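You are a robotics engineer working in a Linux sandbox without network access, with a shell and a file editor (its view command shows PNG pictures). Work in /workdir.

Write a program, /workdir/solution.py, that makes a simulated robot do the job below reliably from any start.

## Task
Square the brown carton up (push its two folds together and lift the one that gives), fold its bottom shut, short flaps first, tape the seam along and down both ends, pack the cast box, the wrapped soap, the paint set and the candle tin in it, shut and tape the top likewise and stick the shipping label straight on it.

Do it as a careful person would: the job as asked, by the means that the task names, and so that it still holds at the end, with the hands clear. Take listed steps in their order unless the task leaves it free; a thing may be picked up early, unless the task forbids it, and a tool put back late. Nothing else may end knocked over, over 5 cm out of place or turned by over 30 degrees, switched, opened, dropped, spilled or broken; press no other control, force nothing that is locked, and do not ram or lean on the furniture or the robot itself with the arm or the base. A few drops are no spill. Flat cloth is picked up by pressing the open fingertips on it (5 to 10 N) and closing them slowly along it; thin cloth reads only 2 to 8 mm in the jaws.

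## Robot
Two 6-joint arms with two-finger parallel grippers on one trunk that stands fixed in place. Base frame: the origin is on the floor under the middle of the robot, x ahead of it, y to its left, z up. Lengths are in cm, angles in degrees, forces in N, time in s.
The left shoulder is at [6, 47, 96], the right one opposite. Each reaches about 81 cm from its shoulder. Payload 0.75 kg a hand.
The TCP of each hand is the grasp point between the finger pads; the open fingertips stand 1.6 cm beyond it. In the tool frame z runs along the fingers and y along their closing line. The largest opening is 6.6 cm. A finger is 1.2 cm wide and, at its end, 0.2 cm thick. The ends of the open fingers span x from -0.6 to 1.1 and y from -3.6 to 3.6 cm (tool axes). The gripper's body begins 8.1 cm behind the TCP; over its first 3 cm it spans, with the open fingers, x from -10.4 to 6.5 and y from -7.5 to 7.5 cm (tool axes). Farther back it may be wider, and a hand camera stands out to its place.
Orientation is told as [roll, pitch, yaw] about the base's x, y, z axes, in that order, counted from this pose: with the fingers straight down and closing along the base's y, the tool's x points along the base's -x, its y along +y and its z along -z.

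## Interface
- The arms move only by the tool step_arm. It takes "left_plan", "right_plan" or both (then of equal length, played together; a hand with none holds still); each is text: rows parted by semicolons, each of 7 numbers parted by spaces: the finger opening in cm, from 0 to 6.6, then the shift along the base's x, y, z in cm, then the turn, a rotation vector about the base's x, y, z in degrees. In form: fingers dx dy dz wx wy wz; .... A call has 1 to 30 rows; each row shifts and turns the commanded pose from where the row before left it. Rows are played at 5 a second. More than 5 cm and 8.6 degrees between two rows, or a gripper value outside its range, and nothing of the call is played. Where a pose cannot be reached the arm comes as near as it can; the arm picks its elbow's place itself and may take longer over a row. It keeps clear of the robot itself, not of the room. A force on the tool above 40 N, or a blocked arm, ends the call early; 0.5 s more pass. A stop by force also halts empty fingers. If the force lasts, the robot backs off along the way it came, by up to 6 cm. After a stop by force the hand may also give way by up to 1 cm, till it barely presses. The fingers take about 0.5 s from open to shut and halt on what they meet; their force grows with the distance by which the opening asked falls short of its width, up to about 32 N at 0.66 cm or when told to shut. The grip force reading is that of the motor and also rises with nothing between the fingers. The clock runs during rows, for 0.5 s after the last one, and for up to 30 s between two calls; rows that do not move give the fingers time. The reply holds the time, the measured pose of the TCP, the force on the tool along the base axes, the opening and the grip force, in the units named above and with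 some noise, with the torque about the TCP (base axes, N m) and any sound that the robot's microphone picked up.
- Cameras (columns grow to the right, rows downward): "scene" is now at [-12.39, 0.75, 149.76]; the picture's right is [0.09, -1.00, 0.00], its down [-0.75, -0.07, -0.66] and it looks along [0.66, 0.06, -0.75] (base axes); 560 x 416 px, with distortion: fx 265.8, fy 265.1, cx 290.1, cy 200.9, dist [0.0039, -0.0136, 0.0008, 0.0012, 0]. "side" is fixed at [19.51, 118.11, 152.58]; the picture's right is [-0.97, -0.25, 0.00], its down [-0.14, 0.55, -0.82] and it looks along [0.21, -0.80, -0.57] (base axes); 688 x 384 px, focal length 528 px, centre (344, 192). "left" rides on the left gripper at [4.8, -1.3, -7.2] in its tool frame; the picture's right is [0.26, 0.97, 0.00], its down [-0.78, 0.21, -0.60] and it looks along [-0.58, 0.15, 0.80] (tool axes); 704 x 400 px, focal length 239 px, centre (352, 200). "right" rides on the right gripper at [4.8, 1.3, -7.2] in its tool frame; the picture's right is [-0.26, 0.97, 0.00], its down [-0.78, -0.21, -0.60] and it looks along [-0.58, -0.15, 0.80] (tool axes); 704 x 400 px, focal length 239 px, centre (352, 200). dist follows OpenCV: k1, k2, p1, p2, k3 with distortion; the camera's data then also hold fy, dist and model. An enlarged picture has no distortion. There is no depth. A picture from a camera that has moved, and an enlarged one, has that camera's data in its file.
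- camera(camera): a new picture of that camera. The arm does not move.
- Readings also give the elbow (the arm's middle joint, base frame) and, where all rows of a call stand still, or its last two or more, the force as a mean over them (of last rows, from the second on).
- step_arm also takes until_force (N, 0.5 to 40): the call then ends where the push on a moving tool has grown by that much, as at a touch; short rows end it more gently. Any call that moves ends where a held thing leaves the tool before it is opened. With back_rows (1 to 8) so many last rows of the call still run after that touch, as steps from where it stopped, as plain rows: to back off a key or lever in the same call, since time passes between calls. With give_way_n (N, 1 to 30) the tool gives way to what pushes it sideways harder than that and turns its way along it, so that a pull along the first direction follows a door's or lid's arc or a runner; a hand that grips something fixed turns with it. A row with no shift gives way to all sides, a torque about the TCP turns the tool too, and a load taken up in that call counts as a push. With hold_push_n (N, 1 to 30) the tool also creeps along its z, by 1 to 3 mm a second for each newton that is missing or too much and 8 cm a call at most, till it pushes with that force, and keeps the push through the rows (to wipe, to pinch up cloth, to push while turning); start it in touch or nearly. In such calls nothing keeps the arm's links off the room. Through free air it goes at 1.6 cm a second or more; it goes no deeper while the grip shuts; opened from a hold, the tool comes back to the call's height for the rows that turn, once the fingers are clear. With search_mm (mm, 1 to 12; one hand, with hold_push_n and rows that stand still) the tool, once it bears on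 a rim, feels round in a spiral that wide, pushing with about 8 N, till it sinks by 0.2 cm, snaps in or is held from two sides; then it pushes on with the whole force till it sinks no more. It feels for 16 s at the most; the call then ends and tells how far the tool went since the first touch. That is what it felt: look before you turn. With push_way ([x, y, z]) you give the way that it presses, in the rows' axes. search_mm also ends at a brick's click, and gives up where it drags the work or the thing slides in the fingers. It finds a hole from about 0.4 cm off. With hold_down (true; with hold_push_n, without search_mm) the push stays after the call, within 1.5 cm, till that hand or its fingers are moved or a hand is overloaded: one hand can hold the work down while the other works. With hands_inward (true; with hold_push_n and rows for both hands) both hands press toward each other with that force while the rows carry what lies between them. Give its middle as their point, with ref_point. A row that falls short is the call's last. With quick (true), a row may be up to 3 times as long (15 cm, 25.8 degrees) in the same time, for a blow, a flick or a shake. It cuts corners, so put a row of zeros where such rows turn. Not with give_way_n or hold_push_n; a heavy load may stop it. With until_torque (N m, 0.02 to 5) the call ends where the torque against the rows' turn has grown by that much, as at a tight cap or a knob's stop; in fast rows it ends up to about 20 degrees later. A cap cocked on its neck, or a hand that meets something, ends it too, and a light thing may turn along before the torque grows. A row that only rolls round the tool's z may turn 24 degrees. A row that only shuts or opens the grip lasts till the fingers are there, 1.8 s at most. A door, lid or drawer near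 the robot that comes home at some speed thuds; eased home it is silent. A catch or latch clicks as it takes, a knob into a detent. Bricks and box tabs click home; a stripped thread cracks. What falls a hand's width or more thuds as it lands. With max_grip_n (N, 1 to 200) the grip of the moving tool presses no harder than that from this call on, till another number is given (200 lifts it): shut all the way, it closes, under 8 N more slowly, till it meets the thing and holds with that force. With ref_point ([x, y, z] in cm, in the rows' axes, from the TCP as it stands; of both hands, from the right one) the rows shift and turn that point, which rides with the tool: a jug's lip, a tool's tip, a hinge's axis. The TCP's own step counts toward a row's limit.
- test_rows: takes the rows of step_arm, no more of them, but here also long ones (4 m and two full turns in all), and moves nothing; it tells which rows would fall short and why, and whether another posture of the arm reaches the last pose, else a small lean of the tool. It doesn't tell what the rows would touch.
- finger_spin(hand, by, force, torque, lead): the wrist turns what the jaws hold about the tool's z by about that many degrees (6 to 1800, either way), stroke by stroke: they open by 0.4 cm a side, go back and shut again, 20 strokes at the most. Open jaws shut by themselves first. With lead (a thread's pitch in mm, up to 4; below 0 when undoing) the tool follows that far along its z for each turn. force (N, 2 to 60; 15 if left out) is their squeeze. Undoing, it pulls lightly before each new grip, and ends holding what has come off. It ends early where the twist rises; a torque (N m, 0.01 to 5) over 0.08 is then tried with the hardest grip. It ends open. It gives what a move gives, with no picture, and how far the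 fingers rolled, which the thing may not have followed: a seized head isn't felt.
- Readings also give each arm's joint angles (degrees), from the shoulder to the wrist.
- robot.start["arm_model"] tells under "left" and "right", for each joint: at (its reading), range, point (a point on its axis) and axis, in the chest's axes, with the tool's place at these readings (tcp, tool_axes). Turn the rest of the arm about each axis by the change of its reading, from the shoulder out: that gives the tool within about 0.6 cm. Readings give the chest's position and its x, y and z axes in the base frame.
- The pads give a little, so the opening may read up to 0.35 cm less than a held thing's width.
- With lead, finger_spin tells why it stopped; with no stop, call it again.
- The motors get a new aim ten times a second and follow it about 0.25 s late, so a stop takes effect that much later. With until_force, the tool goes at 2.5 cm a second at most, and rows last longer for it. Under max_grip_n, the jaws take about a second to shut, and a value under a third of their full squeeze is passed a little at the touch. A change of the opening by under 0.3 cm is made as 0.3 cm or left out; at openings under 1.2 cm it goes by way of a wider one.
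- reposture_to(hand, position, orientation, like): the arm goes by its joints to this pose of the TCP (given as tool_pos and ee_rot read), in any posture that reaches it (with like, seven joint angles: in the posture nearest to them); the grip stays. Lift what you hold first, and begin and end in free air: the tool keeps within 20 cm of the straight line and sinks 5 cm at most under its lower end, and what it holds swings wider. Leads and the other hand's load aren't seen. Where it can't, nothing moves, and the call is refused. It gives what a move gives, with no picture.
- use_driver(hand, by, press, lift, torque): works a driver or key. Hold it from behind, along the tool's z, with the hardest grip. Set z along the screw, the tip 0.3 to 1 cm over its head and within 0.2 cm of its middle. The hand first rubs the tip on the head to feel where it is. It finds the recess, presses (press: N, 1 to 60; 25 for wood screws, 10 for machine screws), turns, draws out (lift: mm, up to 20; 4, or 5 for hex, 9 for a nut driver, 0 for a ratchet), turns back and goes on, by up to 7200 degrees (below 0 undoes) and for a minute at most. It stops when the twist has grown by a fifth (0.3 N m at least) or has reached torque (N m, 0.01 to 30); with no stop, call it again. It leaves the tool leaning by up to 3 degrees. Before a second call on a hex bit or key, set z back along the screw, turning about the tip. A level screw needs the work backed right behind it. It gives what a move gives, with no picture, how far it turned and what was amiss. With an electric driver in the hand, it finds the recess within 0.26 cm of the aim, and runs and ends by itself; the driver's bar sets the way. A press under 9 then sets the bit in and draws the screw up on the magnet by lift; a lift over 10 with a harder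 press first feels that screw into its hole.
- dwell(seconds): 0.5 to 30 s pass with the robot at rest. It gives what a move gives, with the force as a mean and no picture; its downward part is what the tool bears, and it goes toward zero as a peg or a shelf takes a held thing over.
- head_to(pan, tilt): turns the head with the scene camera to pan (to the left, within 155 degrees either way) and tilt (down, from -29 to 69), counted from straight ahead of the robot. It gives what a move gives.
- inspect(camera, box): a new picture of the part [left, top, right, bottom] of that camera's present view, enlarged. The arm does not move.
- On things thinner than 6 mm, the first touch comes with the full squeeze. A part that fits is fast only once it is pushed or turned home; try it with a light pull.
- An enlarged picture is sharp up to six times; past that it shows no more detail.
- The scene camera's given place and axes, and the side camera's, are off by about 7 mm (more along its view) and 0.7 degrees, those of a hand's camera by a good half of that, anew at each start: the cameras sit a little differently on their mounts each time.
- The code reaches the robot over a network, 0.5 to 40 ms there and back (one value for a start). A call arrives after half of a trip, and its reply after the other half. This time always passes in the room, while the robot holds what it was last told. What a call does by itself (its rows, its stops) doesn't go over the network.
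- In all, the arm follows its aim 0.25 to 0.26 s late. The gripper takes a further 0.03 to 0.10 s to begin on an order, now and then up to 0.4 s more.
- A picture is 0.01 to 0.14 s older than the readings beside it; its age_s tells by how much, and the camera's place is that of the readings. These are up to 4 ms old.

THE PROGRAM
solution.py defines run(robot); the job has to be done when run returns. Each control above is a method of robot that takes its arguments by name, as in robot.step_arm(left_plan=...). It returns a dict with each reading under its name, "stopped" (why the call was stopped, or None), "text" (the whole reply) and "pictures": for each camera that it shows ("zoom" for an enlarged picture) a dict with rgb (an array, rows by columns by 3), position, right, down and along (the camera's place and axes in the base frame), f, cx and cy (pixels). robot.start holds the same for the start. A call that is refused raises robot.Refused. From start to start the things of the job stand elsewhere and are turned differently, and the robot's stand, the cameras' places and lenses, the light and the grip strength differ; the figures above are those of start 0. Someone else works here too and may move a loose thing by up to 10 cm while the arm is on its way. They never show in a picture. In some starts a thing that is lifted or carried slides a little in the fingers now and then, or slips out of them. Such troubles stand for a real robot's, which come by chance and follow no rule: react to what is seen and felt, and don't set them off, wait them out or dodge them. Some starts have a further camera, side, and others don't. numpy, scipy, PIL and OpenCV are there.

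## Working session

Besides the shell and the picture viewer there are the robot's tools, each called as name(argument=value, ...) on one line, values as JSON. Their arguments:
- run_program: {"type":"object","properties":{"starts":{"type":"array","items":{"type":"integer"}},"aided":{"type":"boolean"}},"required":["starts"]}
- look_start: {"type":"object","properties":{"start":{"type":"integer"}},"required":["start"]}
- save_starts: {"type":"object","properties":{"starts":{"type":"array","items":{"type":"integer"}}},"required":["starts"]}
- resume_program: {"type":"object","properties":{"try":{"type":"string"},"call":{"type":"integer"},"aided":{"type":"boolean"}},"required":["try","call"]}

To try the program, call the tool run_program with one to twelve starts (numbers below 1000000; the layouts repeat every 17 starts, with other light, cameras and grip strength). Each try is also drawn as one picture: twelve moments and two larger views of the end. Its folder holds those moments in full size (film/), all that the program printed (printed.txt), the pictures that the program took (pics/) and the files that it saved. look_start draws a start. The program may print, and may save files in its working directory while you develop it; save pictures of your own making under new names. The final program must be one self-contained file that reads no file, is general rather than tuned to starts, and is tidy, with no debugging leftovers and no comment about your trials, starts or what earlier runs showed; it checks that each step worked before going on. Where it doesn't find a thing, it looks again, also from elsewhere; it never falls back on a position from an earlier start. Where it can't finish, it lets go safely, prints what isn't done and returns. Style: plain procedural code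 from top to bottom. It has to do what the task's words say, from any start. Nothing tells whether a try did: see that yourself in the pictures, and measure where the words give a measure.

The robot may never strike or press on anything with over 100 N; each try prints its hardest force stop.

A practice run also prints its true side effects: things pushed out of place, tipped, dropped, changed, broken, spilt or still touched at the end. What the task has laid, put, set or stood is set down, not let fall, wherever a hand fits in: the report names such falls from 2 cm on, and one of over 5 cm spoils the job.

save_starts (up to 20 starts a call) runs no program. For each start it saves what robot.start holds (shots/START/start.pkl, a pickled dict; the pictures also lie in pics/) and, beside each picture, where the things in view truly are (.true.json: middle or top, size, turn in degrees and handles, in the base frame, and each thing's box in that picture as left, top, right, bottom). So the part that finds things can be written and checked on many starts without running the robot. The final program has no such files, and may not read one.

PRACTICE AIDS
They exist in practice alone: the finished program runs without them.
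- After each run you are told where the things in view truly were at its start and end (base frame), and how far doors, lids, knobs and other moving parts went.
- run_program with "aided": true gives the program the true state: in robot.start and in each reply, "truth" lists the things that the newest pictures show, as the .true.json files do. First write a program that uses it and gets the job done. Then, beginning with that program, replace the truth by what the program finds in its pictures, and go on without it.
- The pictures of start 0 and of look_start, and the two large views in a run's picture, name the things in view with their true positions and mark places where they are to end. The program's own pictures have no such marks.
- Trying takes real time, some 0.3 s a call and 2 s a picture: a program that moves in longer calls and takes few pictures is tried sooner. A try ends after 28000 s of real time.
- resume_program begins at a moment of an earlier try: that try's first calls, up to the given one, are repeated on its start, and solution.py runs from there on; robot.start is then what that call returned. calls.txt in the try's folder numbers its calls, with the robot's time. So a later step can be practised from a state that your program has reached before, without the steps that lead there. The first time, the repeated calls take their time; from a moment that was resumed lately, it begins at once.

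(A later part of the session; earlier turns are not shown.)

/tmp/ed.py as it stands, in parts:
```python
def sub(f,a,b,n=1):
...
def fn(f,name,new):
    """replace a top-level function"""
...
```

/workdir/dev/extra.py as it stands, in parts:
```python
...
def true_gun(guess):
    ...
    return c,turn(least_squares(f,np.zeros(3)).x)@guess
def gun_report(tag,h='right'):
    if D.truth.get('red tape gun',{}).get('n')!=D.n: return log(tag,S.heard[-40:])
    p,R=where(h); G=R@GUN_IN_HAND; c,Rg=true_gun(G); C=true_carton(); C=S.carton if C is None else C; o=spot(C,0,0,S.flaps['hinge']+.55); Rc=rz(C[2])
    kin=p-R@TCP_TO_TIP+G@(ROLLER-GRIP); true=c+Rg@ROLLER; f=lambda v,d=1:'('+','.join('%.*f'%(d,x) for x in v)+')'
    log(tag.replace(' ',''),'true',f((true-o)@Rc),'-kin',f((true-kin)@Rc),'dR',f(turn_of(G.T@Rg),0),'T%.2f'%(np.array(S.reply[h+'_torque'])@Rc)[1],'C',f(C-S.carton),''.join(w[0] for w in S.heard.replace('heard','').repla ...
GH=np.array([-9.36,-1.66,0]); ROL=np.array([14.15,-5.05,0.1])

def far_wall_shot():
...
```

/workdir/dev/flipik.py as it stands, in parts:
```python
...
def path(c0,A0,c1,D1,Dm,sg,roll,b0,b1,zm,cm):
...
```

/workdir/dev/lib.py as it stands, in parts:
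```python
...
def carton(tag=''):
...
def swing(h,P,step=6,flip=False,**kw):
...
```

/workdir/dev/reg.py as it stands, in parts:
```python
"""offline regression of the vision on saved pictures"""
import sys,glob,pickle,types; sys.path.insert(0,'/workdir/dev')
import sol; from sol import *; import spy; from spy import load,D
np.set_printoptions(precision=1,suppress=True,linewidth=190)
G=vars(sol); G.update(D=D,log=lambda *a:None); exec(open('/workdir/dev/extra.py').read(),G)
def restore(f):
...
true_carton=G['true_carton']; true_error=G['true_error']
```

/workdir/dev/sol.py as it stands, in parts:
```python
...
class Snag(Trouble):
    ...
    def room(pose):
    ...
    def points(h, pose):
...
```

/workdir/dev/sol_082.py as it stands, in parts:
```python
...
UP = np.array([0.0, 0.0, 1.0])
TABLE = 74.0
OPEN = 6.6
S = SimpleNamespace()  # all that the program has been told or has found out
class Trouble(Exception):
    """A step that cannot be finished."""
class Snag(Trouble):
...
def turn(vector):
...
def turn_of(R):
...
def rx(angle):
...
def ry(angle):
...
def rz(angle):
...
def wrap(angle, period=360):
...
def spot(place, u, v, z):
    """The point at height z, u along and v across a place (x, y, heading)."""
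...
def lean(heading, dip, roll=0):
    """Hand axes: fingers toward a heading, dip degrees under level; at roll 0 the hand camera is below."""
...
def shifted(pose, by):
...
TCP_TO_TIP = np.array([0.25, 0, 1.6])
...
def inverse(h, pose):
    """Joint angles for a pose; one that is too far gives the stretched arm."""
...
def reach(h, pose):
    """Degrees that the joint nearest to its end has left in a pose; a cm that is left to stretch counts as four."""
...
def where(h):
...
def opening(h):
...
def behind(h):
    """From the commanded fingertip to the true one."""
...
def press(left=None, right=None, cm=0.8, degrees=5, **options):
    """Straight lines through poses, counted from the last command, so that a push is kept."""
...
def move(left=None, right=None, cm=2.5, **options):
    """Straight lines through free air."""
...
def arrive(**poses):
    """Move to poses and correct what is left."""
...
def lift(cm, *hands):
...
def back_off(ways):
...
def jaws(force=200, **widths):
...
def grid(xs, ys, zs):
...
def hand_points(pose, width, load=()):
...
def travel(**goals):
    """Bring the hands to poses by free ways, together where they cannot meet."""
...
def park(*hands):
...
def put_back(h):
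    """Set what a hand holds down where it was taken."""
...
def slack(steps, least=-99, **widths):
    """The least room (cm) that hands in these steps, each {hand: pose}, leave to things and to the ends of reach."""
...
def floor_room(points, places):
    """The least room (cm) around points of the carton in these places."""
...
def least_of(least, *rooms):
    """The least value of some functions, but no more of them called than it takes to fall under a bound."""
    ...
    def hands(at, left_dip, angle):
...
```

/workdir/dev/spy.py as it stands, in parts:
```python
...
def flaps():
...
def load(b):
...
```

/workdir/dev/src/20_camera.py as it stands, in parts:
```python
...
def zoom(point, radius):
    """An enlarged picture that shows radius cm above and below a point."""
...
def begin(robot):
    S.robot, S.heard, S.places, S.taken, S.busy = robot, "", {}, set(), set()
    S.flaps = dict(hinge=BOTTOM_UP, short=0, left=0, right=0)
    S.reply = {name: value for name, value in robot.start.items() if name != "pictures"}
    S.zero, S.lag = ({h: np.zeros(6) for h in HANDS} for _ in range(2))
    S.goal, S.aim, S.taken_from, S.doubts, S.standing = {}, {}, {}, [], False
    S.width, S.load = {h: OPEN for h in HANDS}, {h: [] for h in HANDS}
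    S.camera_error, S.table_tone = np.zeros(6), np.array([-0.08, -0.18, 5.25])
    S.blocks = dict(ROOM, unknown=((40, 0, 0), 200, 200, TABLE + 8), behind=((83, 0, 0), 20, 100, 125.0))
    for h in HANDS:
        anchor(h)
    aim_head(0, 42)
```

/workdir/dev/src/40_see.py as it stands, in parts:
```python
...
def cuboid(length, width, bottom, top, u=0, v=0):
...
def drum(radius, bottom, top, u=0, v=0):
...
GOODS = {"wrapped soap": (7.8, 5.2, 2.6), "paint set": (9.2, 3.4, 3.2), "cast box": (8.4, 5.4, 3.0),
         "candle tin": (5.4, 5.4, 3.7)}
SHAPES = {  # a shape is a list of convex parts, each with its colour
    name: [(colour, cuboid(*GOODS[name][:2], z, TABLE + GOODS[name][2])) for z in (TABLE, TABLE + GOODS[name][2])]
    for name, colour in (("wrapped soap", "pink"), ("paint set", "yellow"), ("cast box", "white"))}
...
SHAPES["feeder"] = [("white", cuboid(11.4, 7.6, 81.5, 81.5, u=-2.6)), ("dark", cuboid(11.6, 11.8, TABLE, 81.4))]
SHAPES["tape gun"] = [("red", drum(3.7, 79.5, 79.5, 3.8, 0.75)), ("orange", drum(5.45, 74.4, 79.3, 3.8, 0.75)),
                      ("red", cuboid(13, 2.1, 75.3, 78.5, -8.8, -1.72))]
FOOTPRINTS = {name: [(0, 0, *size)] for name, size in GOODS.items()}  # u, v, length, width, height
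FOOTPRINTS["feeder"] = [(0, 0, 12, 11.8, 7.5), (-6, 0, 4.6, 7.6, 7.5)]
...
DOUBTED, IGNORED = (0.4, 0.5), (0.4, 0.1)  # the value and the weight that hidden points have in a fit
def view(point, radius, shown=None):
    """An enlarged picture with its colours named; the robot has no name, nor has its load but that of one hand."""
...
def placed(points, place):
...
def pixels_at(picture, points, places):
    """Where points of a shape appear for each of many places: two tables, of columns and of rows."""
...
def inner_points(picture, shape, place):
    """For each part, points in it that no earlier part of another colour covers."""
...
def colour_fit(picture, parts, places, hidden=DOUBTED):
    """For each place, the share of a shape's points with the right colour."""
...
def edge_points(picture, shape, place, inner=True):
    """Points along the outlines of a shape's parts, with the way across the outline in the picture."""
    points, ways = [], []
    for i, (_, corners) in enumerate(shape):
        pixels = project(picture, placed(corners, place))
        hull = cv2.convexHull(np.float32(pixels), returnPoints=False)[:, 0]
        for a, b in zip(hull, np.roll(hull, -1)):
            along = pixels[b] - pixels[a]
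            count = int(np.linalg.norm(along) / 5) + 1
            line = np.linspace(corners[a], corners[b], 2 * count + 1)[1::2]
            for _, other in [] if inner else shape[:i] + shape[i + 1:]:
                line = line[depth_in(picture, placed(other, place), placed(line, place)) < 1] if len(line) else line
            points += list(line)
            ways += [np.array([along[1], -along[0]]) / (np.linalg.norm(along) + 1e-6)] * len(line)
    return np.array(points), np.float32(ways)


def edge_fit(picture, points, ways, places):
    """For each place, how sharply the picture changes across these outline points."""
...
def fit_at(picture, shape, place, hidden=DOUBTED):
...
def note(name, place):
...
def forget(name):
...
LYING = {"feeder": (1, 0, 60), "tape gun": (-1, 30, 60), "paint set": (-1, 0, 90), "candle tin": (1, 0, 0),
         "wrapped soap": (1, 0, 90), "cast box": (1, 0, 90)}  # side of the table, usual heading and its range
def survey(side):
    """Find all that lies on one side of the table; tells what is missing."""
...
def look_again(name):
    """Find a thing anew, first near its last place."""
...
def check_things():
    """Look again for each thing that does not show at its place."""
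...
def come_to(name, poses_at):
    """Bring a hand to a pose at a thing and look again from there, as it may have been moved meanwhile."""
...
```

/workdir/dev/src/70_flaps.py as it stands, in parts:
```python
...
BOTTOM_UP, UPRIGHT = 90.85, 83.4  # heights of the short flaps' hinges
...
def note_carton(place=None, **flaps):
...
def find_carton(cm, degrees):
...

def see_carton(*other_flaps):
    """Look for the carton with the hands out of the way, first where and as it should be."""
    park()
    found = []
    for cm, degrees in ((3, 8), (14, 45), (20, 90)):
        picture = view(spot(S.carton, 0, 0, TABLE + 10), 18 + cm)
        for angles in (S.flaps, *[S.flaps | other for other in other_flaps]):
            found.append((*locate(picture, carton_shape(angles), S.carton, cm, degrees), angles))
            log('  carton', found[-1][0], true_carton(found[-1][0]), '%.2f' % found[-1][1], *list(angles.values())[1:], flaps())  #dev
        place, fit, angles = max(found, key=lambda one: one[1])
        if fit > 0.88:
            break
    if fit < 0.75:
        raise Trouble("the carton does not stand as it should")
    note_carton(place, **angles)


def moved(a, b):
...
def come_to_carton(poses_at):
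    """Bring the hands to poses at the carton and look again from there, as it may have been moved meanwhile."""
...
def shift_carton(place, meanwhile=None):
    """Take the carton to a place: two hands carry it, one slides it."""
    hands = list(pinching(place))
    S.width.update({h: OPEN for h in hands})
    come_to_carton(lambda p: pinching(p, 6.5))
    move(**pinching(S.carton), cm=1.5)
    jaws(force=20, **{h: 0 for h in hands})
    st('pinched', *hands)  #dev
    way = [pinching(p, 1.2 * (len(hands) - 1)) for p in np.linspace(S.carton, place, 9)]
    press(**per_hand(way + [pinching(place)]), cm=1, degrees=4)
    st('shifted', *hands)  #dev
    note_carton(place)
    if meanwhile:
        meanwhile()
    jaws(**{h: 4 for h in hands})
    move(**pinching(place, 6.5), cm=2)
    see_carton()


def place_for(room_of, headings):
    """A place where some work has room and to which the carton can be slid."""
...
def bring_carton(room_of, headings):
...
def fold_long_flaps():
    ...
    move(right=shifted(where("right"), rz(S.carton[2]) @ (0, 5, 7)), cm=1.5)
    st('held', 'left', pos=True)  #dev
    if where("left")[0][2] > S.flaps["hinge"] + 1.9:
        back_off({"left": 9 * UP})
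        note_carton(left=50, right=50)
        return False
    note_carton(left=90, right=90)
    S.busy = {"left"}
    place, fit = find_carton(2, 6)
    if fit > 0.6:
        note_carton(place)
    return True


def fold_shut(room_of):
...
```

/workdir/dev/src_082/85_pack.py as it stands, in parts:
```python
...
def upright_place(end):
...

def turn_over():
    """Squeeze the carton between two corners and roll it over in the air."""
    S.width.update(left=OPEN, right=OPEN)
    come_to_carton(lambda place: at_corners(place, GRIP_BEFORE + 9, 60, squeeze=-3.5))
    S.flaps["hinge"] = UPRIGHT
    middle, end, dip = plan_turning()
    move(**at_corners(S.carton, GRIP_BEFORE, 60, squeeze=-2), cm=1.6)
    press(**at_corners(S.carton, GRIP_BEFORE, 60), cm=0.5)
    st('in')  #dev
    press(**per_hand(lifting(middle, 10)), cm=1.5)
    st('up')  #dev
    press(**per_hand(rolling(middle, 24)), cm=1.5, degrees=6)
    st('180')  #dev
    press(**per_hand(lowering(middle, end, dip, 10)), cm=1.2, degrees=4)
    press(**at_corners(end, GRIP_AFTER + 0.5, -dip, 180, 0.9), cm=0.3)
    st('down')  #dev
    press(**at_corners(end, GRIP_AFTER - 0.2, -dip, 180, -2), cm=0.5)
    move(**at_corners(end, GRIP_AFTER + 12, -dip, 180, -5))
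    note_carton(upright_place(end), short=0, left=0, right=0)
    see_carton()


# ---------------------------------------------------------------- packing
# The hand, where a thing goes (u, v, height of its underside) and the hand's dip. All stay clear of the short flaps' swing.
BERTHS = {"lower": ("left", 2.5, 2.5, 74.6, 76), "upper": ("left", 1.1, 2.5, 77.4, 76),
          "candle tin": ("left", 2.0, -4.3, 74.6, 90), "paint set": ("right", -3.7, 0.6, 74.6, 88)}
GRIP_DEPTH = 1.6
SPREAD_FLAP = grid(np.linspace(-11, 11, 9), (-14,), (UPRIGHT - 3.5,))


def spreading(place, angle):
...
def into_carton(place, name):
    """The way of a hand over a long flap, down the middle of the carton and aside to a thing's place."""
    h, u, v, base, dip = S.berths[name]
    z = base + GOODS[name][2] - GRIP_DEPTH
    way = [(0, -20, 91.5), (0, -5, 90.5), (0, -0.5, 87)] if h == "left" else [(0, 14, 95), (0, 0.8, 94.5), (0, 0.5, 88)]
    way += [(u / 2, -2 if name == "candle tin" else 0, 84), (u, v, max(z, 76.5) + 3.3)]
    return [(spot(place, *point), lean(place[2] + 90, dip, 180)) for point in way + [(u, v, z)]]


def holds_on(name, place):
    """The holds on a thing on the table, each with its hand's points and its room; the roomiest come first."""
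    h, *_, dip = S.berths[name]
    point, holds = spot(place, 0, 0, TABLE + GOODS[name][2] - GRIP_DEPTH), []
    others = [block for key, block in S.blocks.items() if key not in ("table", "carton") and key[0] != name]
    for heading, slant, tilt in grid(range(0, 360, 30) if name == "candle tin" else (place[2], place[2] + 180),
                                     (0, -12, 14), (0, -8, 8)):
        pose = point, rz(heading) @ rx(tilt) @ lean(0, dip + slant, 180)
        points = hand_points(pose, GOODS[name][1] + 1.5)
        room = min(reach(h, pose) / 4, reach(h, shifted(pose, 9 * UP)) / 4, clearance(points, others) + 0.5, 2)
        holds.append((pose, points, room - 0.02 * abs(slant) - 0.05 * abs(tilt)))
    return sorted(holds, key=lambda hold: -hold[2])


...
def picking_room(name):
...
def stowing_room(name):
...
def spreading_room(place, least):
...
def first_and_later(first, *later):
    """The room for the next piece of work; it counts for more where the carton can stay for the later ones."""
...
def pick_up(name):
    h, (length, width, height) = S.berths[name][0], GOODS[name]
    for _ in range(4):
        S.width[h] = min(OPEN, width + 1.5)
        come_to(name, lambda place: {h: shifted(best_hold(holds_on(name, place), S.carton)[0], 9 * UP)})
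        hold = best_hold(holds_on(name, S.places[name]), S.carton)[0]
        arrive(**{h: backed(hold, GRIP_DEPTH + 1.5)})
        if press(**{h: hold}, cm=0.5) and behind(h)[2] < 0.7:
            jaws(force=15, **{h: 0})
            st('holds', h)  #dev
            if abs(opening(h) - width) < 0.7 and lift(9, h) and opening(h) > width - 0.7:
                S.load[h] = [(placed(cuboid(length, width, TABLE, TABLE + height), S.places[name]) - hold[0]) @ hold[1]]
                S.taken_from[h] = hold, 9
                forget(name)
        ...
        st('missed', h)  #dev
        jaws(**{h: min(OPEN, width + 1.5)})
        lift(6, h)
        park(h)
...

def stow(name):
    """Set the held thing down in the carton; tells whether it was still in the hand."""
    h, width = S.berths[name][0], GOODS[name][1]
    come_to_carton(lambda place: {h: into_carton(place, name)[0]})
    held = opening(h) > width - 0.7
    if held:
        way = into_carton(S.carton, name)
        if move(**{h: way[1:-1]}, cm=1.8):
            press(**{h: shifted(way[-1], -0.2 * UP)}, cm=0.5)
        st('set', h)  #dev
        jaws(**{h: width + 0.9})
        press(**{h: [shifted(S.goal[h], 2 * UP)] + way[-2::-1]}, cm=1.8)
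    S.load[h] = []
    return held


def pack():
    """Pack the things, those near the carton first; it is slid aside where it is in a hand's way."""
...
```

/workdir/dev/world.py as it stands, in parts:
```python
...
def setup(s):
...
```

```bash
cd /workdir; cat > dev/src/80_tape.py <<'E'
# ---------------------------------------------------------------- taping
# Lifted by its handle, the gun swings between the fingers till the handle's end rests on the hand.
# Its slip, a turn and a shift in its own frame, tells how far it is from that rest.
ROLLER, GRIP = np.array([14.15, -5.05, 0.1]), np.array([-5.3, -1.72, -1.4])
GUN_IN_HAND = rx(180) @ ry(48)
GUN_UPRIGHT = np.array([[0, -1, 0], [0, 0, 1], [-1, 0, 0]])
GUN = np.vstack([drum(5.45, -2.6, 2.6, 3.8, 0.75)[::3], cuboid(3, 5.5, -2.8, 2.8, 14, -3.6), cuboid(2, 2.2, -1.7, 1.7, -14.4, -1.72)])
HELD_GUN = (GUN - GRIP) @ GUN_IN_HAND.T - TCP_TO_TIP
# The stroke: the roller's u and its height over the seam, then the gun's forward lean.
BEFORE_FAR_END = [(-15.5, 3, 14), (-14.3, -5.2, -6)]
UP_FAR_END = [(-10, -5.2, -8), (-10, -2.6, -8)]
OVER_FAR_EDGE = [(-10, 0.5, -6), (-11, 2.8, 0)]
ONTO_SEAM = [(-10.2, 2.2, 4), (-9.3, -0.4, 6), (-10, -0.4, 6), (-4, -0.4, 8)]
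ALONG_SEAM = [(3.5, -0.4, 10), (10.6, -0.4, 10)]
ROUND_NEAR_EDGE = [(12.6, 1.7, 40), (13.9, 1.5, 75)]
DOWN_NEAR_END = [(13.8, -1.6, 75), (10.6, -1.6, 75), (10.6, -3.6, 71)]
TEAR_OFF = [(14, -3, 70), (15, 0.6, 50), (16, 8, 35)]


def gun_frames(slips):
    tip, R = where("right")
    axes = R @ GUN_IN_HAND @ turn(slips[..., :3])
    return np.concatenate([axes, (tip - R @ TCP_TO_TIP)[:, None] + axes @ (slips[..., 3:] - GRIP)[..., None]], axis=-1)


def see_gun(swing=4):
    """Measure the gun's slip, which may have changed by about so many degrees of swing."""
    slip, spread, usual = S.slip, np.array([3, swing, 3, 0.4, 0.15, 0.3]), np.array([8, 40, 8, 1, 0.4, 0.6])
    frame = gun_frames(slip)
    picture = view(placed(np.array([1, -1, 0]), frame), 17, "right")
    shape = GUN_PARTS[int(frame[:, 2] @ (picture["eye"] - frame[:, 3]) < 12):]
    draws = np.random.default_rng(0).normal(size=(9, 1500, 6))
    for i, draw in enumerate(draws):
        slips = slip + spread * draw
        frame, tried = gun_frames(slip), gun_frames(slips)
        fit = colour_fit(picture, inner_points(picture, shape, frame), tried, IGNORED) - 0.03 * ((slips / usual) ** 2).sum(axis=1)
        if i:
            fit += 2 * edge_fit(picture, *edge_points(picture, shape + [("dark", drum(1.2, -2.6, 2.6, *ROLLER[:2]))], frame), tried)
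        best = slips[np.argsort(fit)[-30:]]
        slip, spread = best.mean(axis=0), 0.3 * spread + 0.8 * best.std(axis=0)
    fit = fit_at(picture, shape, gun_frames(slip))
    if fit > 0.55:
        S.slip = slip
    gun_report('saw %.2f' % fit)  #dev


def with_gun(place, stops, aside=0):
    """The hand's poses that hold the roller flat and at these stops, as far as the wrist can make up for the slip."""
    for share in (1, 0.5, 0):
        poses = []
        for u, height, forward_lean in stops:
            R = rz(place[2]) @ ry(forward_lean) @ GUN_UPRIGHT @ turn((0, 2, 0) - share * S.slip[:3]) @ GUN_IN_HAND.T
            roller = R @ GUN_IN_HAND @ turn(S.slip[:3]) @ (ROLLER - GRIP + S.slip[3:])
            poses.append((spot(place, u, aside - 0.3, S.flaps["hinge"] + 0.55 + height) - roller + R @ TCP_TO_TIP, R))
        if not S.slip.any() or min(reach("right", pose) for pose in poses) > 3:
            break
    return poses


def pinning(place):
    return spot(place, -3, -5.3, S.flaps["hinge"] + 1.2), lean(place[2] + 90, 45)


def taping_room(place, least):
    far = with_gun(place, BEFORE_FAR_END)
    return least_of(least, lambda: slack([{"left": pinning(place)}] + [{"right": pose} for pose in far], least),
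                    lambda: slack([{"right": pose} for pose in with_gun(place, ALONG_SEAM + DOWN_NEAR_END[1:])], least - 1) + 1,
                    lambda: floor_room(hand_points(far[1], 2, [HELD_GUN]), [(0, 0, 0)]))


def on_gun_handle(place):
    poses = [(spot(place, GRIP[0] + 0.3, GRIP[1], TABLE + 0.45), lean(place[2] + 180 + twist, 90)) for twist in (0, 3, 6, 9)]
    return next((pose for pose in poses if reach("right", pose) > 5), poses[-1])


def lay_gun_down():
    S.slip = np.zeros(6)
    put_back("right")
    note("tape gun", S.gun_rest)
    look_again("tape gun")


def take_gun(astray=False):
    """Lift the gun in a light grip, which lets it swing to its rest, and then hold it hard."""
    for force in (15, 12, 12, 10):
        S.width["right"] = OPEN
        come_to("tape gun", lambda place: {"right": shifted(on_gun_handle(place), 9 * UP)})
        place = S.places["tape gun"]
        if not astray and np.hypot(*(place - S.gun_rest)[:2]) > 4:
            S.gun_rest = place
        if move(right=shifted(on_gun_handle(place), 5 * UP)) and move(right=on_gun_handle(place), cm=1):
            jaws(force=force, right=0)
            st('gun', 'right')  #dev
            if 1.6 < opening("right") < 2.8 and lift(22, "right") and jaws(right=0) and opening("right") > 1.6:
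                S.load["right"], S.taken_from["right"] = [HELD_GUN], (shifted(on_gun_handle(S.gun_rest), 0.5 * UP), 22)
                forget("tape gun")
                see_gun(18)
                if S.slip[1] > -14 or astray:
                    return
                lay_gun_down()
                continue
        jaws(right=OPEN)
        back_off({"right": 8 * UP})
        park("right")
    raise Trouble("I cannot take the tape gun")


def stroke(stops, aside=0, cm=0.6):
    """Draw the gun through some stops; tells whether tape was heard coming off the roll."""
    S.heard = ""
    drawn = press(right=with_gun(S.carton, stops, aside), cm=cm, degrees=3)
    gun_report(str(stops[-1]))  #dev
    if not drawn or np.linalg.norm(behind("right")) > 3.2:
        raise Snag
    return "rip" in S.heard


def stick_to_far_end():
    """Roll up the far end wall, harder each time, till the tape takes; tells whether it did."""
    travel(right=with_gun(S.carton, BEFORE_FAR_END)[0])
    for harder, aside in ((0, 0), (0.9, 0), (1.2, -0.9), (1.2, 0.9), (1.8, 0)):
        press(right=with_gun(S.carton, BEFORE_FAR_END)[0])
        see_gun()
        arrive(right=with_gun(S.carton, BEFORE_FAR_END, aside)[1])
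        gun_report('pre')  #dev
        if stroke([(u + harder, *others) for u, *others in UP_FAR_END], aside, cm=0.45):
            return True
        press(right=with_gun(S.carton, [(-15.5, -3, -6)], aside))
    stroke(UP_FAR_END[1:])
    return False


def pin_carton():
    S.width["left"] = OPEN
    move(left=[shifted(pinning(S.carton), 4 * UP), shifted(pinning(S.carton), 0.8 * UP)], cm=1.8)
    press(left=shifted(pinning(S.carton), -1.8 * UP), cm=0.7)
    st('pinned', 'left')  #dev


def tape_seam():
    """With the left hand on the shut flaps, tape from the far end to the near one; tells whether the far end took it."""
    take_gun()
    stuck, astride = False, opening("left") < 5
    try:
        stuck = stick_to_far_end()
        stroke(OVER_FAR_EDGE)
        see_gun()
        stroke(ONTO_SEAM)
        if astride:
            lift(4, "left")
            S.width["left"] = OPEN
            move(left=(spot(S.carton, 4, -14, S.flaps["hinge"] + 7), lean(S.carton[2] + 110, 42)))
        follow_carton()
        for u, height, forward_lean in ALONG_SEAM:
            see_gun()
            stroke([(u - 5.5, height, forward_lean), (u, height, forward_lean)], cm=0.9)
        if astride:
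            pin_carton()
        stroke(ROUND_NEAR_EDGE)
        see_gun()
        arrive(right=with_gun(S.carton, DOWN_NEAR_END)[0])
        gun_report('near')  #dev
        stroke(DOWN_NEAR_END[1:], cm=0.4)
        stroke(TEAR_OFF, cm=0.9)
    except Snag:
        log('SNAG')  #dev
        back_off({"right": 10 * UP})
    lift(6, "left")
    S.busy = set()
    park("left")
    lay_gun_down()
    if np.hypot(*(S.places["tape gun"] - S.gun_rest)[:2]) > 3.5 or abs(wrap(S.places["tape gun"][2] - S.gun_rest[2])) > 22:
        take_gun(astray=True)
        lay_gun_down()
    return stuck


def tape_seen():
    """Which spots along the seam and down the near end are more orange than the card beside them."""
    top = S.flaps["hinge"] + 0.55
    picture = zoom(spot(S.carton, 2, 0, top - 2), 14)
    image = np.log(cv2.GaussianBlur(picture["rgb"].astype(np.float32), (0, 0), 1.5) + 4)

    def contrast(u, z):
        middle, beside = (cv2.remap(image[..., 0] - image[..., 2], *pixels_at(picture, grid((u,), vs, (z,)), S.carton[None]), cv2.INTER_LINEAR)
                          for vs in (np.linspace(-1.7, 1.7, 20), np.r_[-4.8:-3.2:10j, 3.2:4.8:10j]))
        return np.median(middle) - np.median(beside)

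    log('  tape', np.array([contrast(u, top) for u in np.linspace(-10, 10, 11)]), np.array([contrast(11.3, top - d) for d in (1.5, 2.5, 3.5, 4.5, 5.5)]))  #dev
    return [contrast(u, top) > 0.2 for u in np.linspace(-10, 10, 15)] + [contrast(11.3, top - down) > 0.1 for down in (1.5, 2.5, 3.5)]


def shut_and_tape(room_of):
    """Fold the upper flaps shut and tape them, again where the tape has gaps."""
    far = False
    for _ in range(3):
        if S.flaps["left"] == S.flaps["right"] == 90:
            S.width["left"] = OPEN
            come_to_carton(lambda place: {"left": shifted(pinning(place), 7 * UP)})
            pin_carton()
            S.busy = {"left"}
        else:
            fold_shut(room_of)
        far = tape_seam() or far
        see_carton({"left": 50}, {"right": 50}, {"left": 50, "right": 50})
        taped = all(tape_seen())
        far_wall_shot()  #dev
        if S.flaps["left"] == S.flaps["right"] == 90 and far and taped:
            return
    if min(S.flaps["left"], S.flaps["right"]) < 90:
        raise Trouble("the tape does not hold the flaps")
    S.doubts.append("the tape may have gaps")


E
cat > /tmp/e4.py <<'E'
import sys; sys.path.insert(0,'/workdir/dev')
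from ed import *
sub('40_see.py','''SHAPES["tape gun"] = [("red", drum(3.7, 79.5, 79.5, 3.8, 0.75)), ("orange", drum(5.45, 74.4, 79.3, 3.8, 0.75)),
                      ("red", cuboid(13, 2.1, 75.3, 78.5, -8.8, -1.72))]
''','''GUN_PARTS = [("red", drum(3.7, 2.6, 2.6, 3.8, 0.75)), ("orange", drum(5.45, -2.5, 2.4, 3.8, 0.75)),
             ("red", cuboid(13, 2.1, -1.6, 1.6, -8.8, -1.72))]  # hub, roll and handle; x runs toward the roller, z along it
SHAPES["tape gun"] = [(colour, corners + (TABLE + 2.9) * UP) for colour, corners in GUN_PARTS]
''')
sub('20_camera.py','''    S.width, S.load =''','''    S.slip, S.gun_rest = np.zeros(6), np.zeros(3)
    S.width, S.load =''')
F='70_flaps.py'
sub(F,'''    place, fit = find_carton(2, 6)
    if fit > 0.6:
        note_carton(place)
''','''    follow_carton()
''')
sub(F,'''def see_carton(''','''def follow_carton():
    """Look how far the carton has slid under the hands."""
    place, fit = find_carton(2, 6)
    if fit > 0.7:
        note_carton(place)


def see_carton(''')
sub(F,'''    note_carton(place, **angles)
''','''    note_carton(place, **angles)
    check_things()
''')
E
python3 /tmp/e4.py; python3 - <<'E'
import re
s=open('/workdir/dev/extra.py').read()
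a=s.index('def gun_report'); b=s.index('GH=')
s=s[:a]+'''def gun_report(tag,h='right'):
    if D.truth.get('red tape gun',{}).get('n')!=D.n: return log(tag,S.heard[-40:])
    F=gun_frames(S.slip); c,Rg=true_gun(F[:,:3]); C=true_carton(); C=S.carton if C is None else C; o=spot(C,0,0,S.flaps['hinge']+.55); Rc=rz(C[2])
    kin=placed(ROLLER,F); true=c+Rg@ROLLER; f=lambda v,d=1:'('+','.join('%.*f'%(d,x) for x in v)+')'
    G=where(h)[1]@GUN_IN_HAND
    log(tag.replace(' ',''),'true',f((true-o)@Rc),'-est',f((true-kin)@Rc),'dR',f(turn_of(G.T@Rg),0),*(['slip',f(S.slip[:3],0),f(S.slip[3:])] if tag.startswith('saw') else ['T%.2f'%(np.array(S.reply[h+'_torque'])@Rc)[1],'C',f(C-S.carton),''.join(w[0] for w in S.heard.replace('heard','').replace(':',' ').split())[-12:]]))
'''+s[b:]
open('/workdir/dev/extra.py','w').write(s)
E
./build >/dev/null; python3 dev/lint.py; cat > /tmp/t1.py <<'E'
import sys; sys.path.insert(0,'/workdir/dev')
from world import *
import sol_082 as old
setup(5); S.slip=np.zeros(6); old.S.flaps=S.flaps
p=np.array([37,-6,155.])
for st_,o in ((ALONG_SEAM[0],(3.5,-0.3,-0.4,10,-2,0)),(DOWN_NEAR_END[0],(13.8,-0.3,-1.6,75,0,2))):
    a=with_gun(p,[st_])[0]; b=old.with_gun(p,[o])[0]; print(a[0]-b[0],turn_of(a[1]@b[1].T))
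for sl in (0,-10):
  S.slip=np.array([0,sl,0,0,0,0.])
  for pose,st_ in zip(with_gun(p,BEFORE_FAR_END+ALONG_SEAM+DOWN_NEAR_END+TEAR_OFF),BEFORE_FAR_END+ALONG_SEAM+DOWN_NEAR_END+TEAR_OFF): print(st_,pose[0],inverse('right',pose).round(0))
import glob
from reg import restore,true_carton
sol.log=print
for f in sorted(glob.glob('/workdir/runs/082*/my/*tape_seen*.png')):
    restore(f); top=S.flaps["hinge"] + 0.55; picture=sol.zoom(); image = np.log(cv2.GaussianBlur(picture["rgb"].astype(np.float32), (0, 0), 1.5) + 4)
    def contrast(u, z):
        middle, beside = (cv2.remap(image[..., 0] - image[..., 2], *pixels_at(picture, grid((u,), vs, (z,)), S.carton[None]), cv2.INTER_LINEAR) for vs in (np.linspace(-1.7, 1.7, 20), np.r_[-4.8:-3.2:10j, 3.2:4.8:10j]))
        return np.median(middle) - np.median(beside)
    print(f[23:33],*['%d'%(100*contrast(u,top)) for u in np.linspace(-10,10,11)],'|',*['%d'%(100*contrast(11.3,top-d)) for d in (1.5,2.5,3.5,4.5,5.5)],S.flaps['left'],S.flaps['right'])
E
python3 /tmp/t1.py
```

```text
undefined set() unused set()
[-0.  0. -0.] [-0.   0.   0.3]
[-0. -0.  0.] [ 0.5 -0.2 -0.1]
(-15.5, 3, 14) [ 50.9 -10.2 112.8] [ 35.  15.  66.  14.  55. -39.]
(-14.3, -5.2, -6) [ 55.5 -12.4 103.9] [ 25.  28.  63.  35.  61. -48.]
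(3.5, -0.4, 10) [ 34.8  -2.7 109.5] [ 58.   4.  88.  -3.  44. -10.]
(10.6, -0.4, 10) [ 28.4   0.3 109.5] [ 69.   3.  88. -14.  45.   5.]
(13.8, -1.6, 75) [10.2  8.7 97.7] [108.  41.  75. -81.  84.  35.]
(10.6, -1.6, 75) [13.1  7.4 97.7] [105.  37.  82. -83.  81.  39.]
(10.6, -3.6, 71) [13.7  7.1 96.9] [104.  36.  84. -81.  78.  41.]
(14, -3, 70) [10.7  8.5 97.7] [107.  39.  76. -78.  81.  38.]
(15, 0.6, 50) [ 13.6   7.2 106.2] [102.  23.  76. -64.  73.  32.]
(16, 8, 35) [ 16.4   5.9 116.2] [ 95.  16.  63. -47.  74.  18.]
(-15.5, 3, 14) [ 50.9 -10.  113. ] [ 33.  11.  77.  27.  42. -51.]
(-14.3, -5.2, -6) [ 55.7 -12.2 104.1] [ 23.  24.  74.  49.  51. -61.]
(3.5, -0.4, 10) [ 34.9  -2.5 109.6] [ 57.  -0.  97.   2.  28. -15.]
(10.6, -0.4, 10) [ 28.4   0.5 109.6] [ 68.  -1.  98. -17.  30.   9.]
(13.8, -1.6, 75) [10.2  9.  97.8] [108.  36.  86. -89.  75.  43.]
(10.6, -1.6, 75) [13.1  7.7 97.8] [105.  32.  92. -91.  72.  46.]
(10.6, -3.6, 71) [13.6  7.4 96.9] [104.  31.  94. -90.  70.  49.]
(14, -3, 70) [10.7  8.8 97.8] [107.  34.  88. -87.  72.  46.]
(15, 0.6, 50) [ 13.6   7.4 106.3] [101.  18.  88. -73.  62.  41.]
(16, 8, 35) [ 16.4   6.1 116.3] [ 95.   9.  76. -53.  60.  25.]
187/my/174 62 61 61 61 59 58 58 56 57 56 53 | 112 108 109 104 105 90 90
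189/my/138 0 0 0 0 24 40 24 -14 0 0 -13 | 0 0 0 0 0 90 50
191/my/170 -2 -7 -8 -7 -13 -4 -6 -7 -7 -7 -3 | 0 0 0 0 0 50 50
192/my/147 76 74 74 73 72 70 69 67 66 63 61 | 28 25 24 22 24 90 90
192/my/305 73 72 70 69 66 65 62 59 56 51 48 | 0 0 -1 -1 0 90 90
192/my/340 74 72 69 67 65 63 60 57 53 48 44 | 0 0 0 -10 -10 90 90
192/my/390 73 70 68 67 64 62 59 56 52 47 43 | 0 0 0 -13 -16 90 90
197/my/146 74 73 67 0 0 -1 0 0 58 56 53 | 95 89 85 9 0 90 90
197/my/184 72 69 66 0 -1 -1 0 0 45 47 43 | 88 85 84 35 0 90 90
197/my/237 73 71 62 0 0 0 0 0 53 51 47 | 87 88 89 5 0 90 90
202/my/130 65 63 62 61 58 57 55 53 52 48 47 | 1 0 0 0 0 90 90
202/my/166 64 63 60 60 58 56 53 50 48 44 41 | 1 0 0 1 0 90 90
202/my/217 67 65 63 61 59 57 55 53 51 47 44 | 0 0 0 0 0 90 90
203/my/154 -2 -1 -2 -3 22 26 -3 -18 -1 -1 -18 | 0 0 0 0 0 90 90
203/my/207 -2 -2 -2 -2 24 31 -8 -20 -1 -1 -19 | 0 0 0 0 0 90 90
203/my/240 -1 0 0 0 10 18 -7 -3 0 0 -1 | 0 0 0 0 0 90 50
```

```bash
cd /workdir; ./lgs 082_start197 4 4 | grep -E "true \(|SNAG|held|pinned|creased|long" | sed -E 's/ +/ /g; s/ true / /' | cut -c1-150 | sed -n '1,4p;18,40p'; python3 mont.py v/a.png 2 560 runs/082_start197/my/146*.png runs/082_start197/my/237*.png
```

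```text
 92 ! crease_short_flaps<fold_shut row 1 (right hand): the held thing left the tool; the comman 
 93 ! crease_short_flaps<fold_shut row 5 (right hand): the held thing left the tool; the comman 
 94 creased l e(-0.0,0.0,0.0) F(-1,-0,1) w1.1 r e(0.0,-0.0,-0.0) F(1,1,0) w1.0 lbf=165 rbf=170 | (33.5,-18.9,86.4) -9 90
105 long l(34.0,-11.8,91.8) e(-0.2,-0.6,1.5) F(6,-7,16) r(33.7,-14.1,91.9) e(0.6,0.2,1.6) F(-0,-0,16) lw=87 rw=87 | (31.0,-19.3,86.4) -19 90
161 lifted (-32.5,40.1,-7.7) -kin (-1.5,-1.4,0.0) dR (-0,-2,0) T-0.04 C (0.5,0.2,0.6) s
165 pre (-14.4,-1.9,-5.5) -kin (-0.4,-0.7,-0.7) dR (7,-1,0) T0.02 C (0.5,0.2,0.6) s
166 (-8.5,-0.9,1,-8,-6,0) (-12.5,-1.5,-0.7) -kin (-2.3,-0.3,-1.4) dR (2,-2,6) T0.70 C (-0.4,0.5,-0.4) r
167 (-4,-0.6,0.1,8,-12,0) (-12.7,-0.8,-0.7) -kin (-2.7,-0.0,-1.0) dR (-1,-3,6) T0.84 C (-4.1,1.8,-4.4) r
168 (10.5,-0.9,0.1,10,-12,0) (2.9,2.4,1.1) -kin (-2.9,3.3,-1.0) dR (-10,-11,5) T0.17 C (-4.1,1.8,-4.4) rs
170 (13.9,-1.5,-1.2,75,0,3) (8.1,2.3,1.3) -kin (-1.4,3.4,0.4) dR (-6,-10,0) T0.33 C (-4.1,1.8,-4.4) 
171 (10,-1.5,-3.8,71,0,3) (3.2,2.2,1.5) -kin (-2.0,3.7,2.1) dR (-7,-11,5) T1.17 C (-4.1,1.8,-4.4) 
172 (16,-1,8,35,0,0) (11.0,0.7,8.0) -kin (-1.2,1.3,-0.7) dR (-4,-4,0) T-0.31 C (-4.1,1.8,-4.4) 
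191 pinned l e(-0.3,-0.4,1.7) F(3,-2,13) | (28.0,-18.9,86.4) -19 90
197 lifted (-45.1,35.2,6.9) -kin (-5.4,-4.2,14.7) dR (-1,-48,-0) T-0.08 C (0.4,0.4,0.8) 
201 pre (-15.2,14.1,0.3) -kin (-0.9,13.7,5.3) dR (-0,-47,-0) T0.07 C (0.4,0.4,0.8) 
202 (-8.5,-0.9,1,-8,-6,0) (-9.5,14.0,5.9) -kin (-1.1,13.9,5.4) dR (-1,-48,-1) T0.03 C (0.4,0.4,0.8) 
205 pre (-15.2,13.2,0.5) -kin (-0.8,13.8,5.3) dR (-2,-47,-0) T0.10 C (0.4,0.4,0.8) 
206 (-8.5,-0.9,1,-8,-6,0) (-9.4,12.6,5.8) -kin (-1.3,13.7,5.1) dR (-1,-47,-0) T-0.01 C (0.4,0.4,0.8) 
209 pre (-15.1,15.1,0.1) -kin (-0.9,13.6,5.1) dR (-1,-46,-1) T0.12 C (0.4,0.4,0.8) 
210 (-8.5,-0.9,1,-8,-6,0) (-8.4,9.2,1.7) -kin (-0.5,8.1,1.1) dR (-4,-25,-1) T0.05 C (0.5,0.4,0.8) 
213 pre (-14.5,6.1,-4.0) -kin (-0.1,7.5,1.0) dR (-4,-23,-2) T0.09 C (0.5,0.4,0.8) 
214 (-8.5,-0.9,1,-8,-6,0) (-12.6,4.9,0.3) -kin (-2.6,6.4,-0.1) dR (-3,-20,6) T0.84 C (0.4,0.5,0.8) 
217 pre (-14.0,3.5,-5.3) -kin (0.2,0.9,-0.5) dR (4,-5,-1) T0.01 C (0.4,0.5,0.8) 
218 (-8.5,-0.9,1,-8,-6,0) (-12.8,5.1,-0.8) -kin (-2.3,2.4,-1.1) dR (-7,-7,5) T1.30 C (0.4,0.5,0.8) 
220 (-4,-0.6,0.1,8,-12,0) (-6.4,3.9,1.1) -kin (-1.7,3.8,-1.1) dR (-9,-10,2) T0.32 C (0.4,0.5,0.8) 
221 (10.5,-0.9,0.1,10,-12,0) (8.1,3.1,1.2) -kin (-1.9,3.9,-1.1) dR (-8,-10,3) T0.33 C (0.4,0.5,0.8) 
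223 (13.9,-1.5,-1.2,75,0,3) (13.0,3.5,-0.6) -kin (-0.8,3.8,0.2) dR (-7,-9,-0) T-0.29 C (0.4,0.5,0.8) 
```

View /workdir/v/a.png

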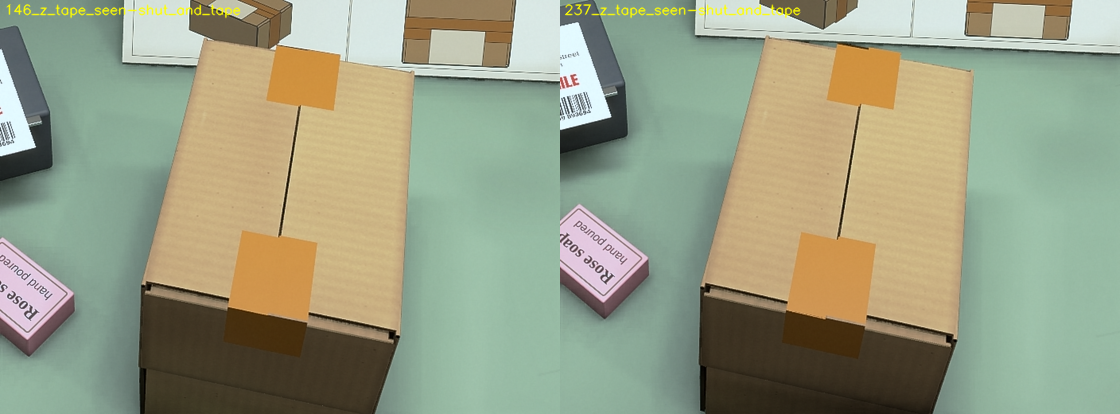

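```bash
cd /workdir; cat > /tmp/e5.py <<'E'
import sys; sys.path.insert(0,'/workdir/dev')
from ed import *
F='80_tape.py'
sub(F,'''def tape_seen():
    """Which spots along the seam and down the near end are more orange than the card beside them."""
    top = S.flaps["hinge"] + 0.55
''','''def tape_seen(hinge):
    """Which spots along the seam and down the near end are more orange than the card beside them."""
    top = hinge + 0.55
''')
sub(F,'all(tape_seen())','all(tape_seen(S.flaps["hinge"]))')
sub(F,'contrast(u, top) > 0.2 ','contrast(u, top) > 0.28 ')
sub(F,'top - down) > 0.1 ','top - down) > 0.11 ')
F='70_flaps.py'
sub(F,'''    S.width.update({h: OPEN for h in hands})
''','''    if "left" not in hands:
        park("left")
    S.width.update({h: OPEN for h in hands})
''')
F='85_pack.py'
sub(F,'def turn_over():','def roll_over():')
sub(F,'''    note_carton(upright_place(end), short=0, left=0, right=0)
    see_carton()
''','''    note_carton(upright_place(end), short=0, left=0, right=0)


def turn_over():
    for _ in range(3):
        roll_over()
        see_carton()
        if np.mean(tape_seen(BOTTOM_UP)) < 0.6:
            return
        note_carton(hinge=BOTTOM_UP, short=95, left=90, right=90)
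    raise Trouble("the carton does not turn over")
''')
sub(F,'[(0, -20, 91.5), (0, -5, 90.5), (0, -0.5, 87)]','[(0, -20, 95), (0, -9, 93.2), (0, -3, 89.5), (0, -0.5, 87)]')
sub(F,'''(0, -12, 14), (0, -8, 8)):''','''(0, -12, 14), (0, -8, 8, -16, 16, -24, 24, -29, 29)):''')
sub(F,'''        points = hand_points(pose, GOODS[name][1] + 1.5)
''','''        points = hand_points(pose, jaw_width(name))
''')
sub(F,'''        holds.append((pose, points, room - 0.02 * abs(slant) - 0.05 * abs(tilt)))
''','''        refused = points[16:, 0].min() < NEAR_ROBOT
        holds.append((pose, points, room - 0.02 * abs(slant) - 0.05 * abs(tilt) - 5 * refused))
''')
sub(F,'''def holds_on(''','''def jaw_width(name):
    return min(OPEN, GOODS[name][1] + 2.4)


def holds_on(''')
sub(F,'GRIP_DEPTH = 1.6\n','GRIP_DEPTH = 1.6\nNEAR_ROBOT = 19.0  # the arm brings no part of a low hand nearer to the trunk\n')
sub(F,'''        S.width[h] = min(OPEN, width + 1.5)
''','''        S.width[h] = jaw_width(name)
''')
sub(F,'jaws(**{h: min(OPEN, width + 1.5)})','jaws(**{h: jaw_width(name)})')
sub(F,'if abs(opening(h) - width) < 0.7 and','if -0.7 < opening(h) - width < 1 and')
fn(F,'stow','''def stow(name):
    """Set the held thing down in the carton; tells whether it stayed in the hand and the carton in its place."""
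    h, width = S.berths[name][0], GOODS[name][1]
    come_to_carton(lambda place: {h: into_carton(place, name)[0]})
    way, before = into_carton(S.carton, name), S.carton
    held = opening(h) > width - 0.7
    if held:
        if move(**{h: way[1:-1]}, cm=1.8):
            press(**{h: shifted(way[-1], -0.2 * UP)}, cm=0.5)
        st('set', h)  #dev
        held = opening(h) > width - 0.7
        jaws(**{h: min(OPEN, opening(h) + 1.1)})
        press(**{h: [shifted(S.goal[h], 2 * UP)] + way[-2::-1]}, cm=1.8)
    S.load[h] = []
    see_carton({"left": -61}, {"left": -30}, {"left": 0})
    return held and np.hypot(*(S.carton - before)[:2]) < 2.5
''')
fn(F,'pack','''def pack_one(name, *later):
    """Pack a thing, again if it turns up outside; the carton is slid aside where it is in a hand's way."""
    picking, stowing = picking_room(name), stowing_room(name)
    if S.berths[name][0] == "left":
        if S.flaps["left"] > -45:
            shift_carton(place_for(spreading_room, PACKING_HEADINGS), spread_left_flap)
        bring_carton(first_and_later(picking, stowing, *later), PACKING_HEADINGS)
        pick_up(name)
        bring_carton(first_and_later(stowing, *later), PACKING_HEADINGS)
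    else:
        bring_carton(lambda place, least: min(picking(place, least), stowing(place, least)), PACKING_HEADINGS)
        pick_up(name)
    if not stow(name):
        survey(LYING[name][0])


def pack():
    """Pack the things, those near the carton first."""
    names = sorted(GOODS, key=lambda name: (name == "paint set", S.places[name][1]))
    S.berths = BERTHS | dict(zip([name for name in names if name not in BERTHS], (BERTHS["lower"], BERTHS["upper"])))
    note_carton(left=-61)
    rooms = [room(name) for name in names for room in (picking_room, stowing_room)]
    place = place_for(first_and_later(lambda p, least: min(spreading_room(p, least), max(rooms[0](p, least), 1)), *rooms), PACKING_HEADINGS)
    note_carton(left=0)
    shift_carton(place, spread_left_flap)
    for i, name in enumerate(names):
        for _ in range(3):
            if name in S.places:
                pack_one(name, *rooms[2 * i + 2:])
        if name in S.places:
            raise Trouble("the %s slips out of the fingers" % name)
        S.taken.add(name)
    zoom(spot(S.carton, 0, 0, 82), 13); log(*['%s %s %.0f' % (n[:4], (np.array(D.truth[n]['centre']) - spot(true_carton(), 0, 0, 0)) @ rz(true_carton()[2]), D.truth[n]['tilt']) for n in S.taken if D.truth.get(n, {}).get('n') == D.n and true_carton() is not None])  #dev
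''')
sub(F,'GRIP_DEPTH = 1.6\n','PACKING_HEADINGS = range(150, 201, 10)\nGRIP_DEPTH = 1.6\n')
sub('40_see.py','"""Points along the outlines','"""Points along the outlines')
E
python3 /tmp/e5.py; ./build >/dev/null; python3 dev/lint.py; cat /tmp/p1b.py | head -40
```

```text
undefined set() unused set()
import sys; sys.path.insert(0,'/workdir/dev')
from world import *
for s in range(17):
    setup(s); t0=time.time(); c=S.carton
    flat,tube,u=plan_squaring(True); r=ROOMS[-1]
    print(s,c,'|',flat-c,tube,u,'%.1f'%r,'t %.1f'%(time.time()-t0))
    if r<0.7: why([{"left": at_left_fold(flat,u, gap=1), "right": under_right_fold(flat, 0, 1)},{"left": at_left_fold(tube,u, 41), "right": astride_right_fold(tube, 136)},{"left": at_left_fold(tube,u, 54), "right": astride_right_fold(tube, 28, 1)}])
```

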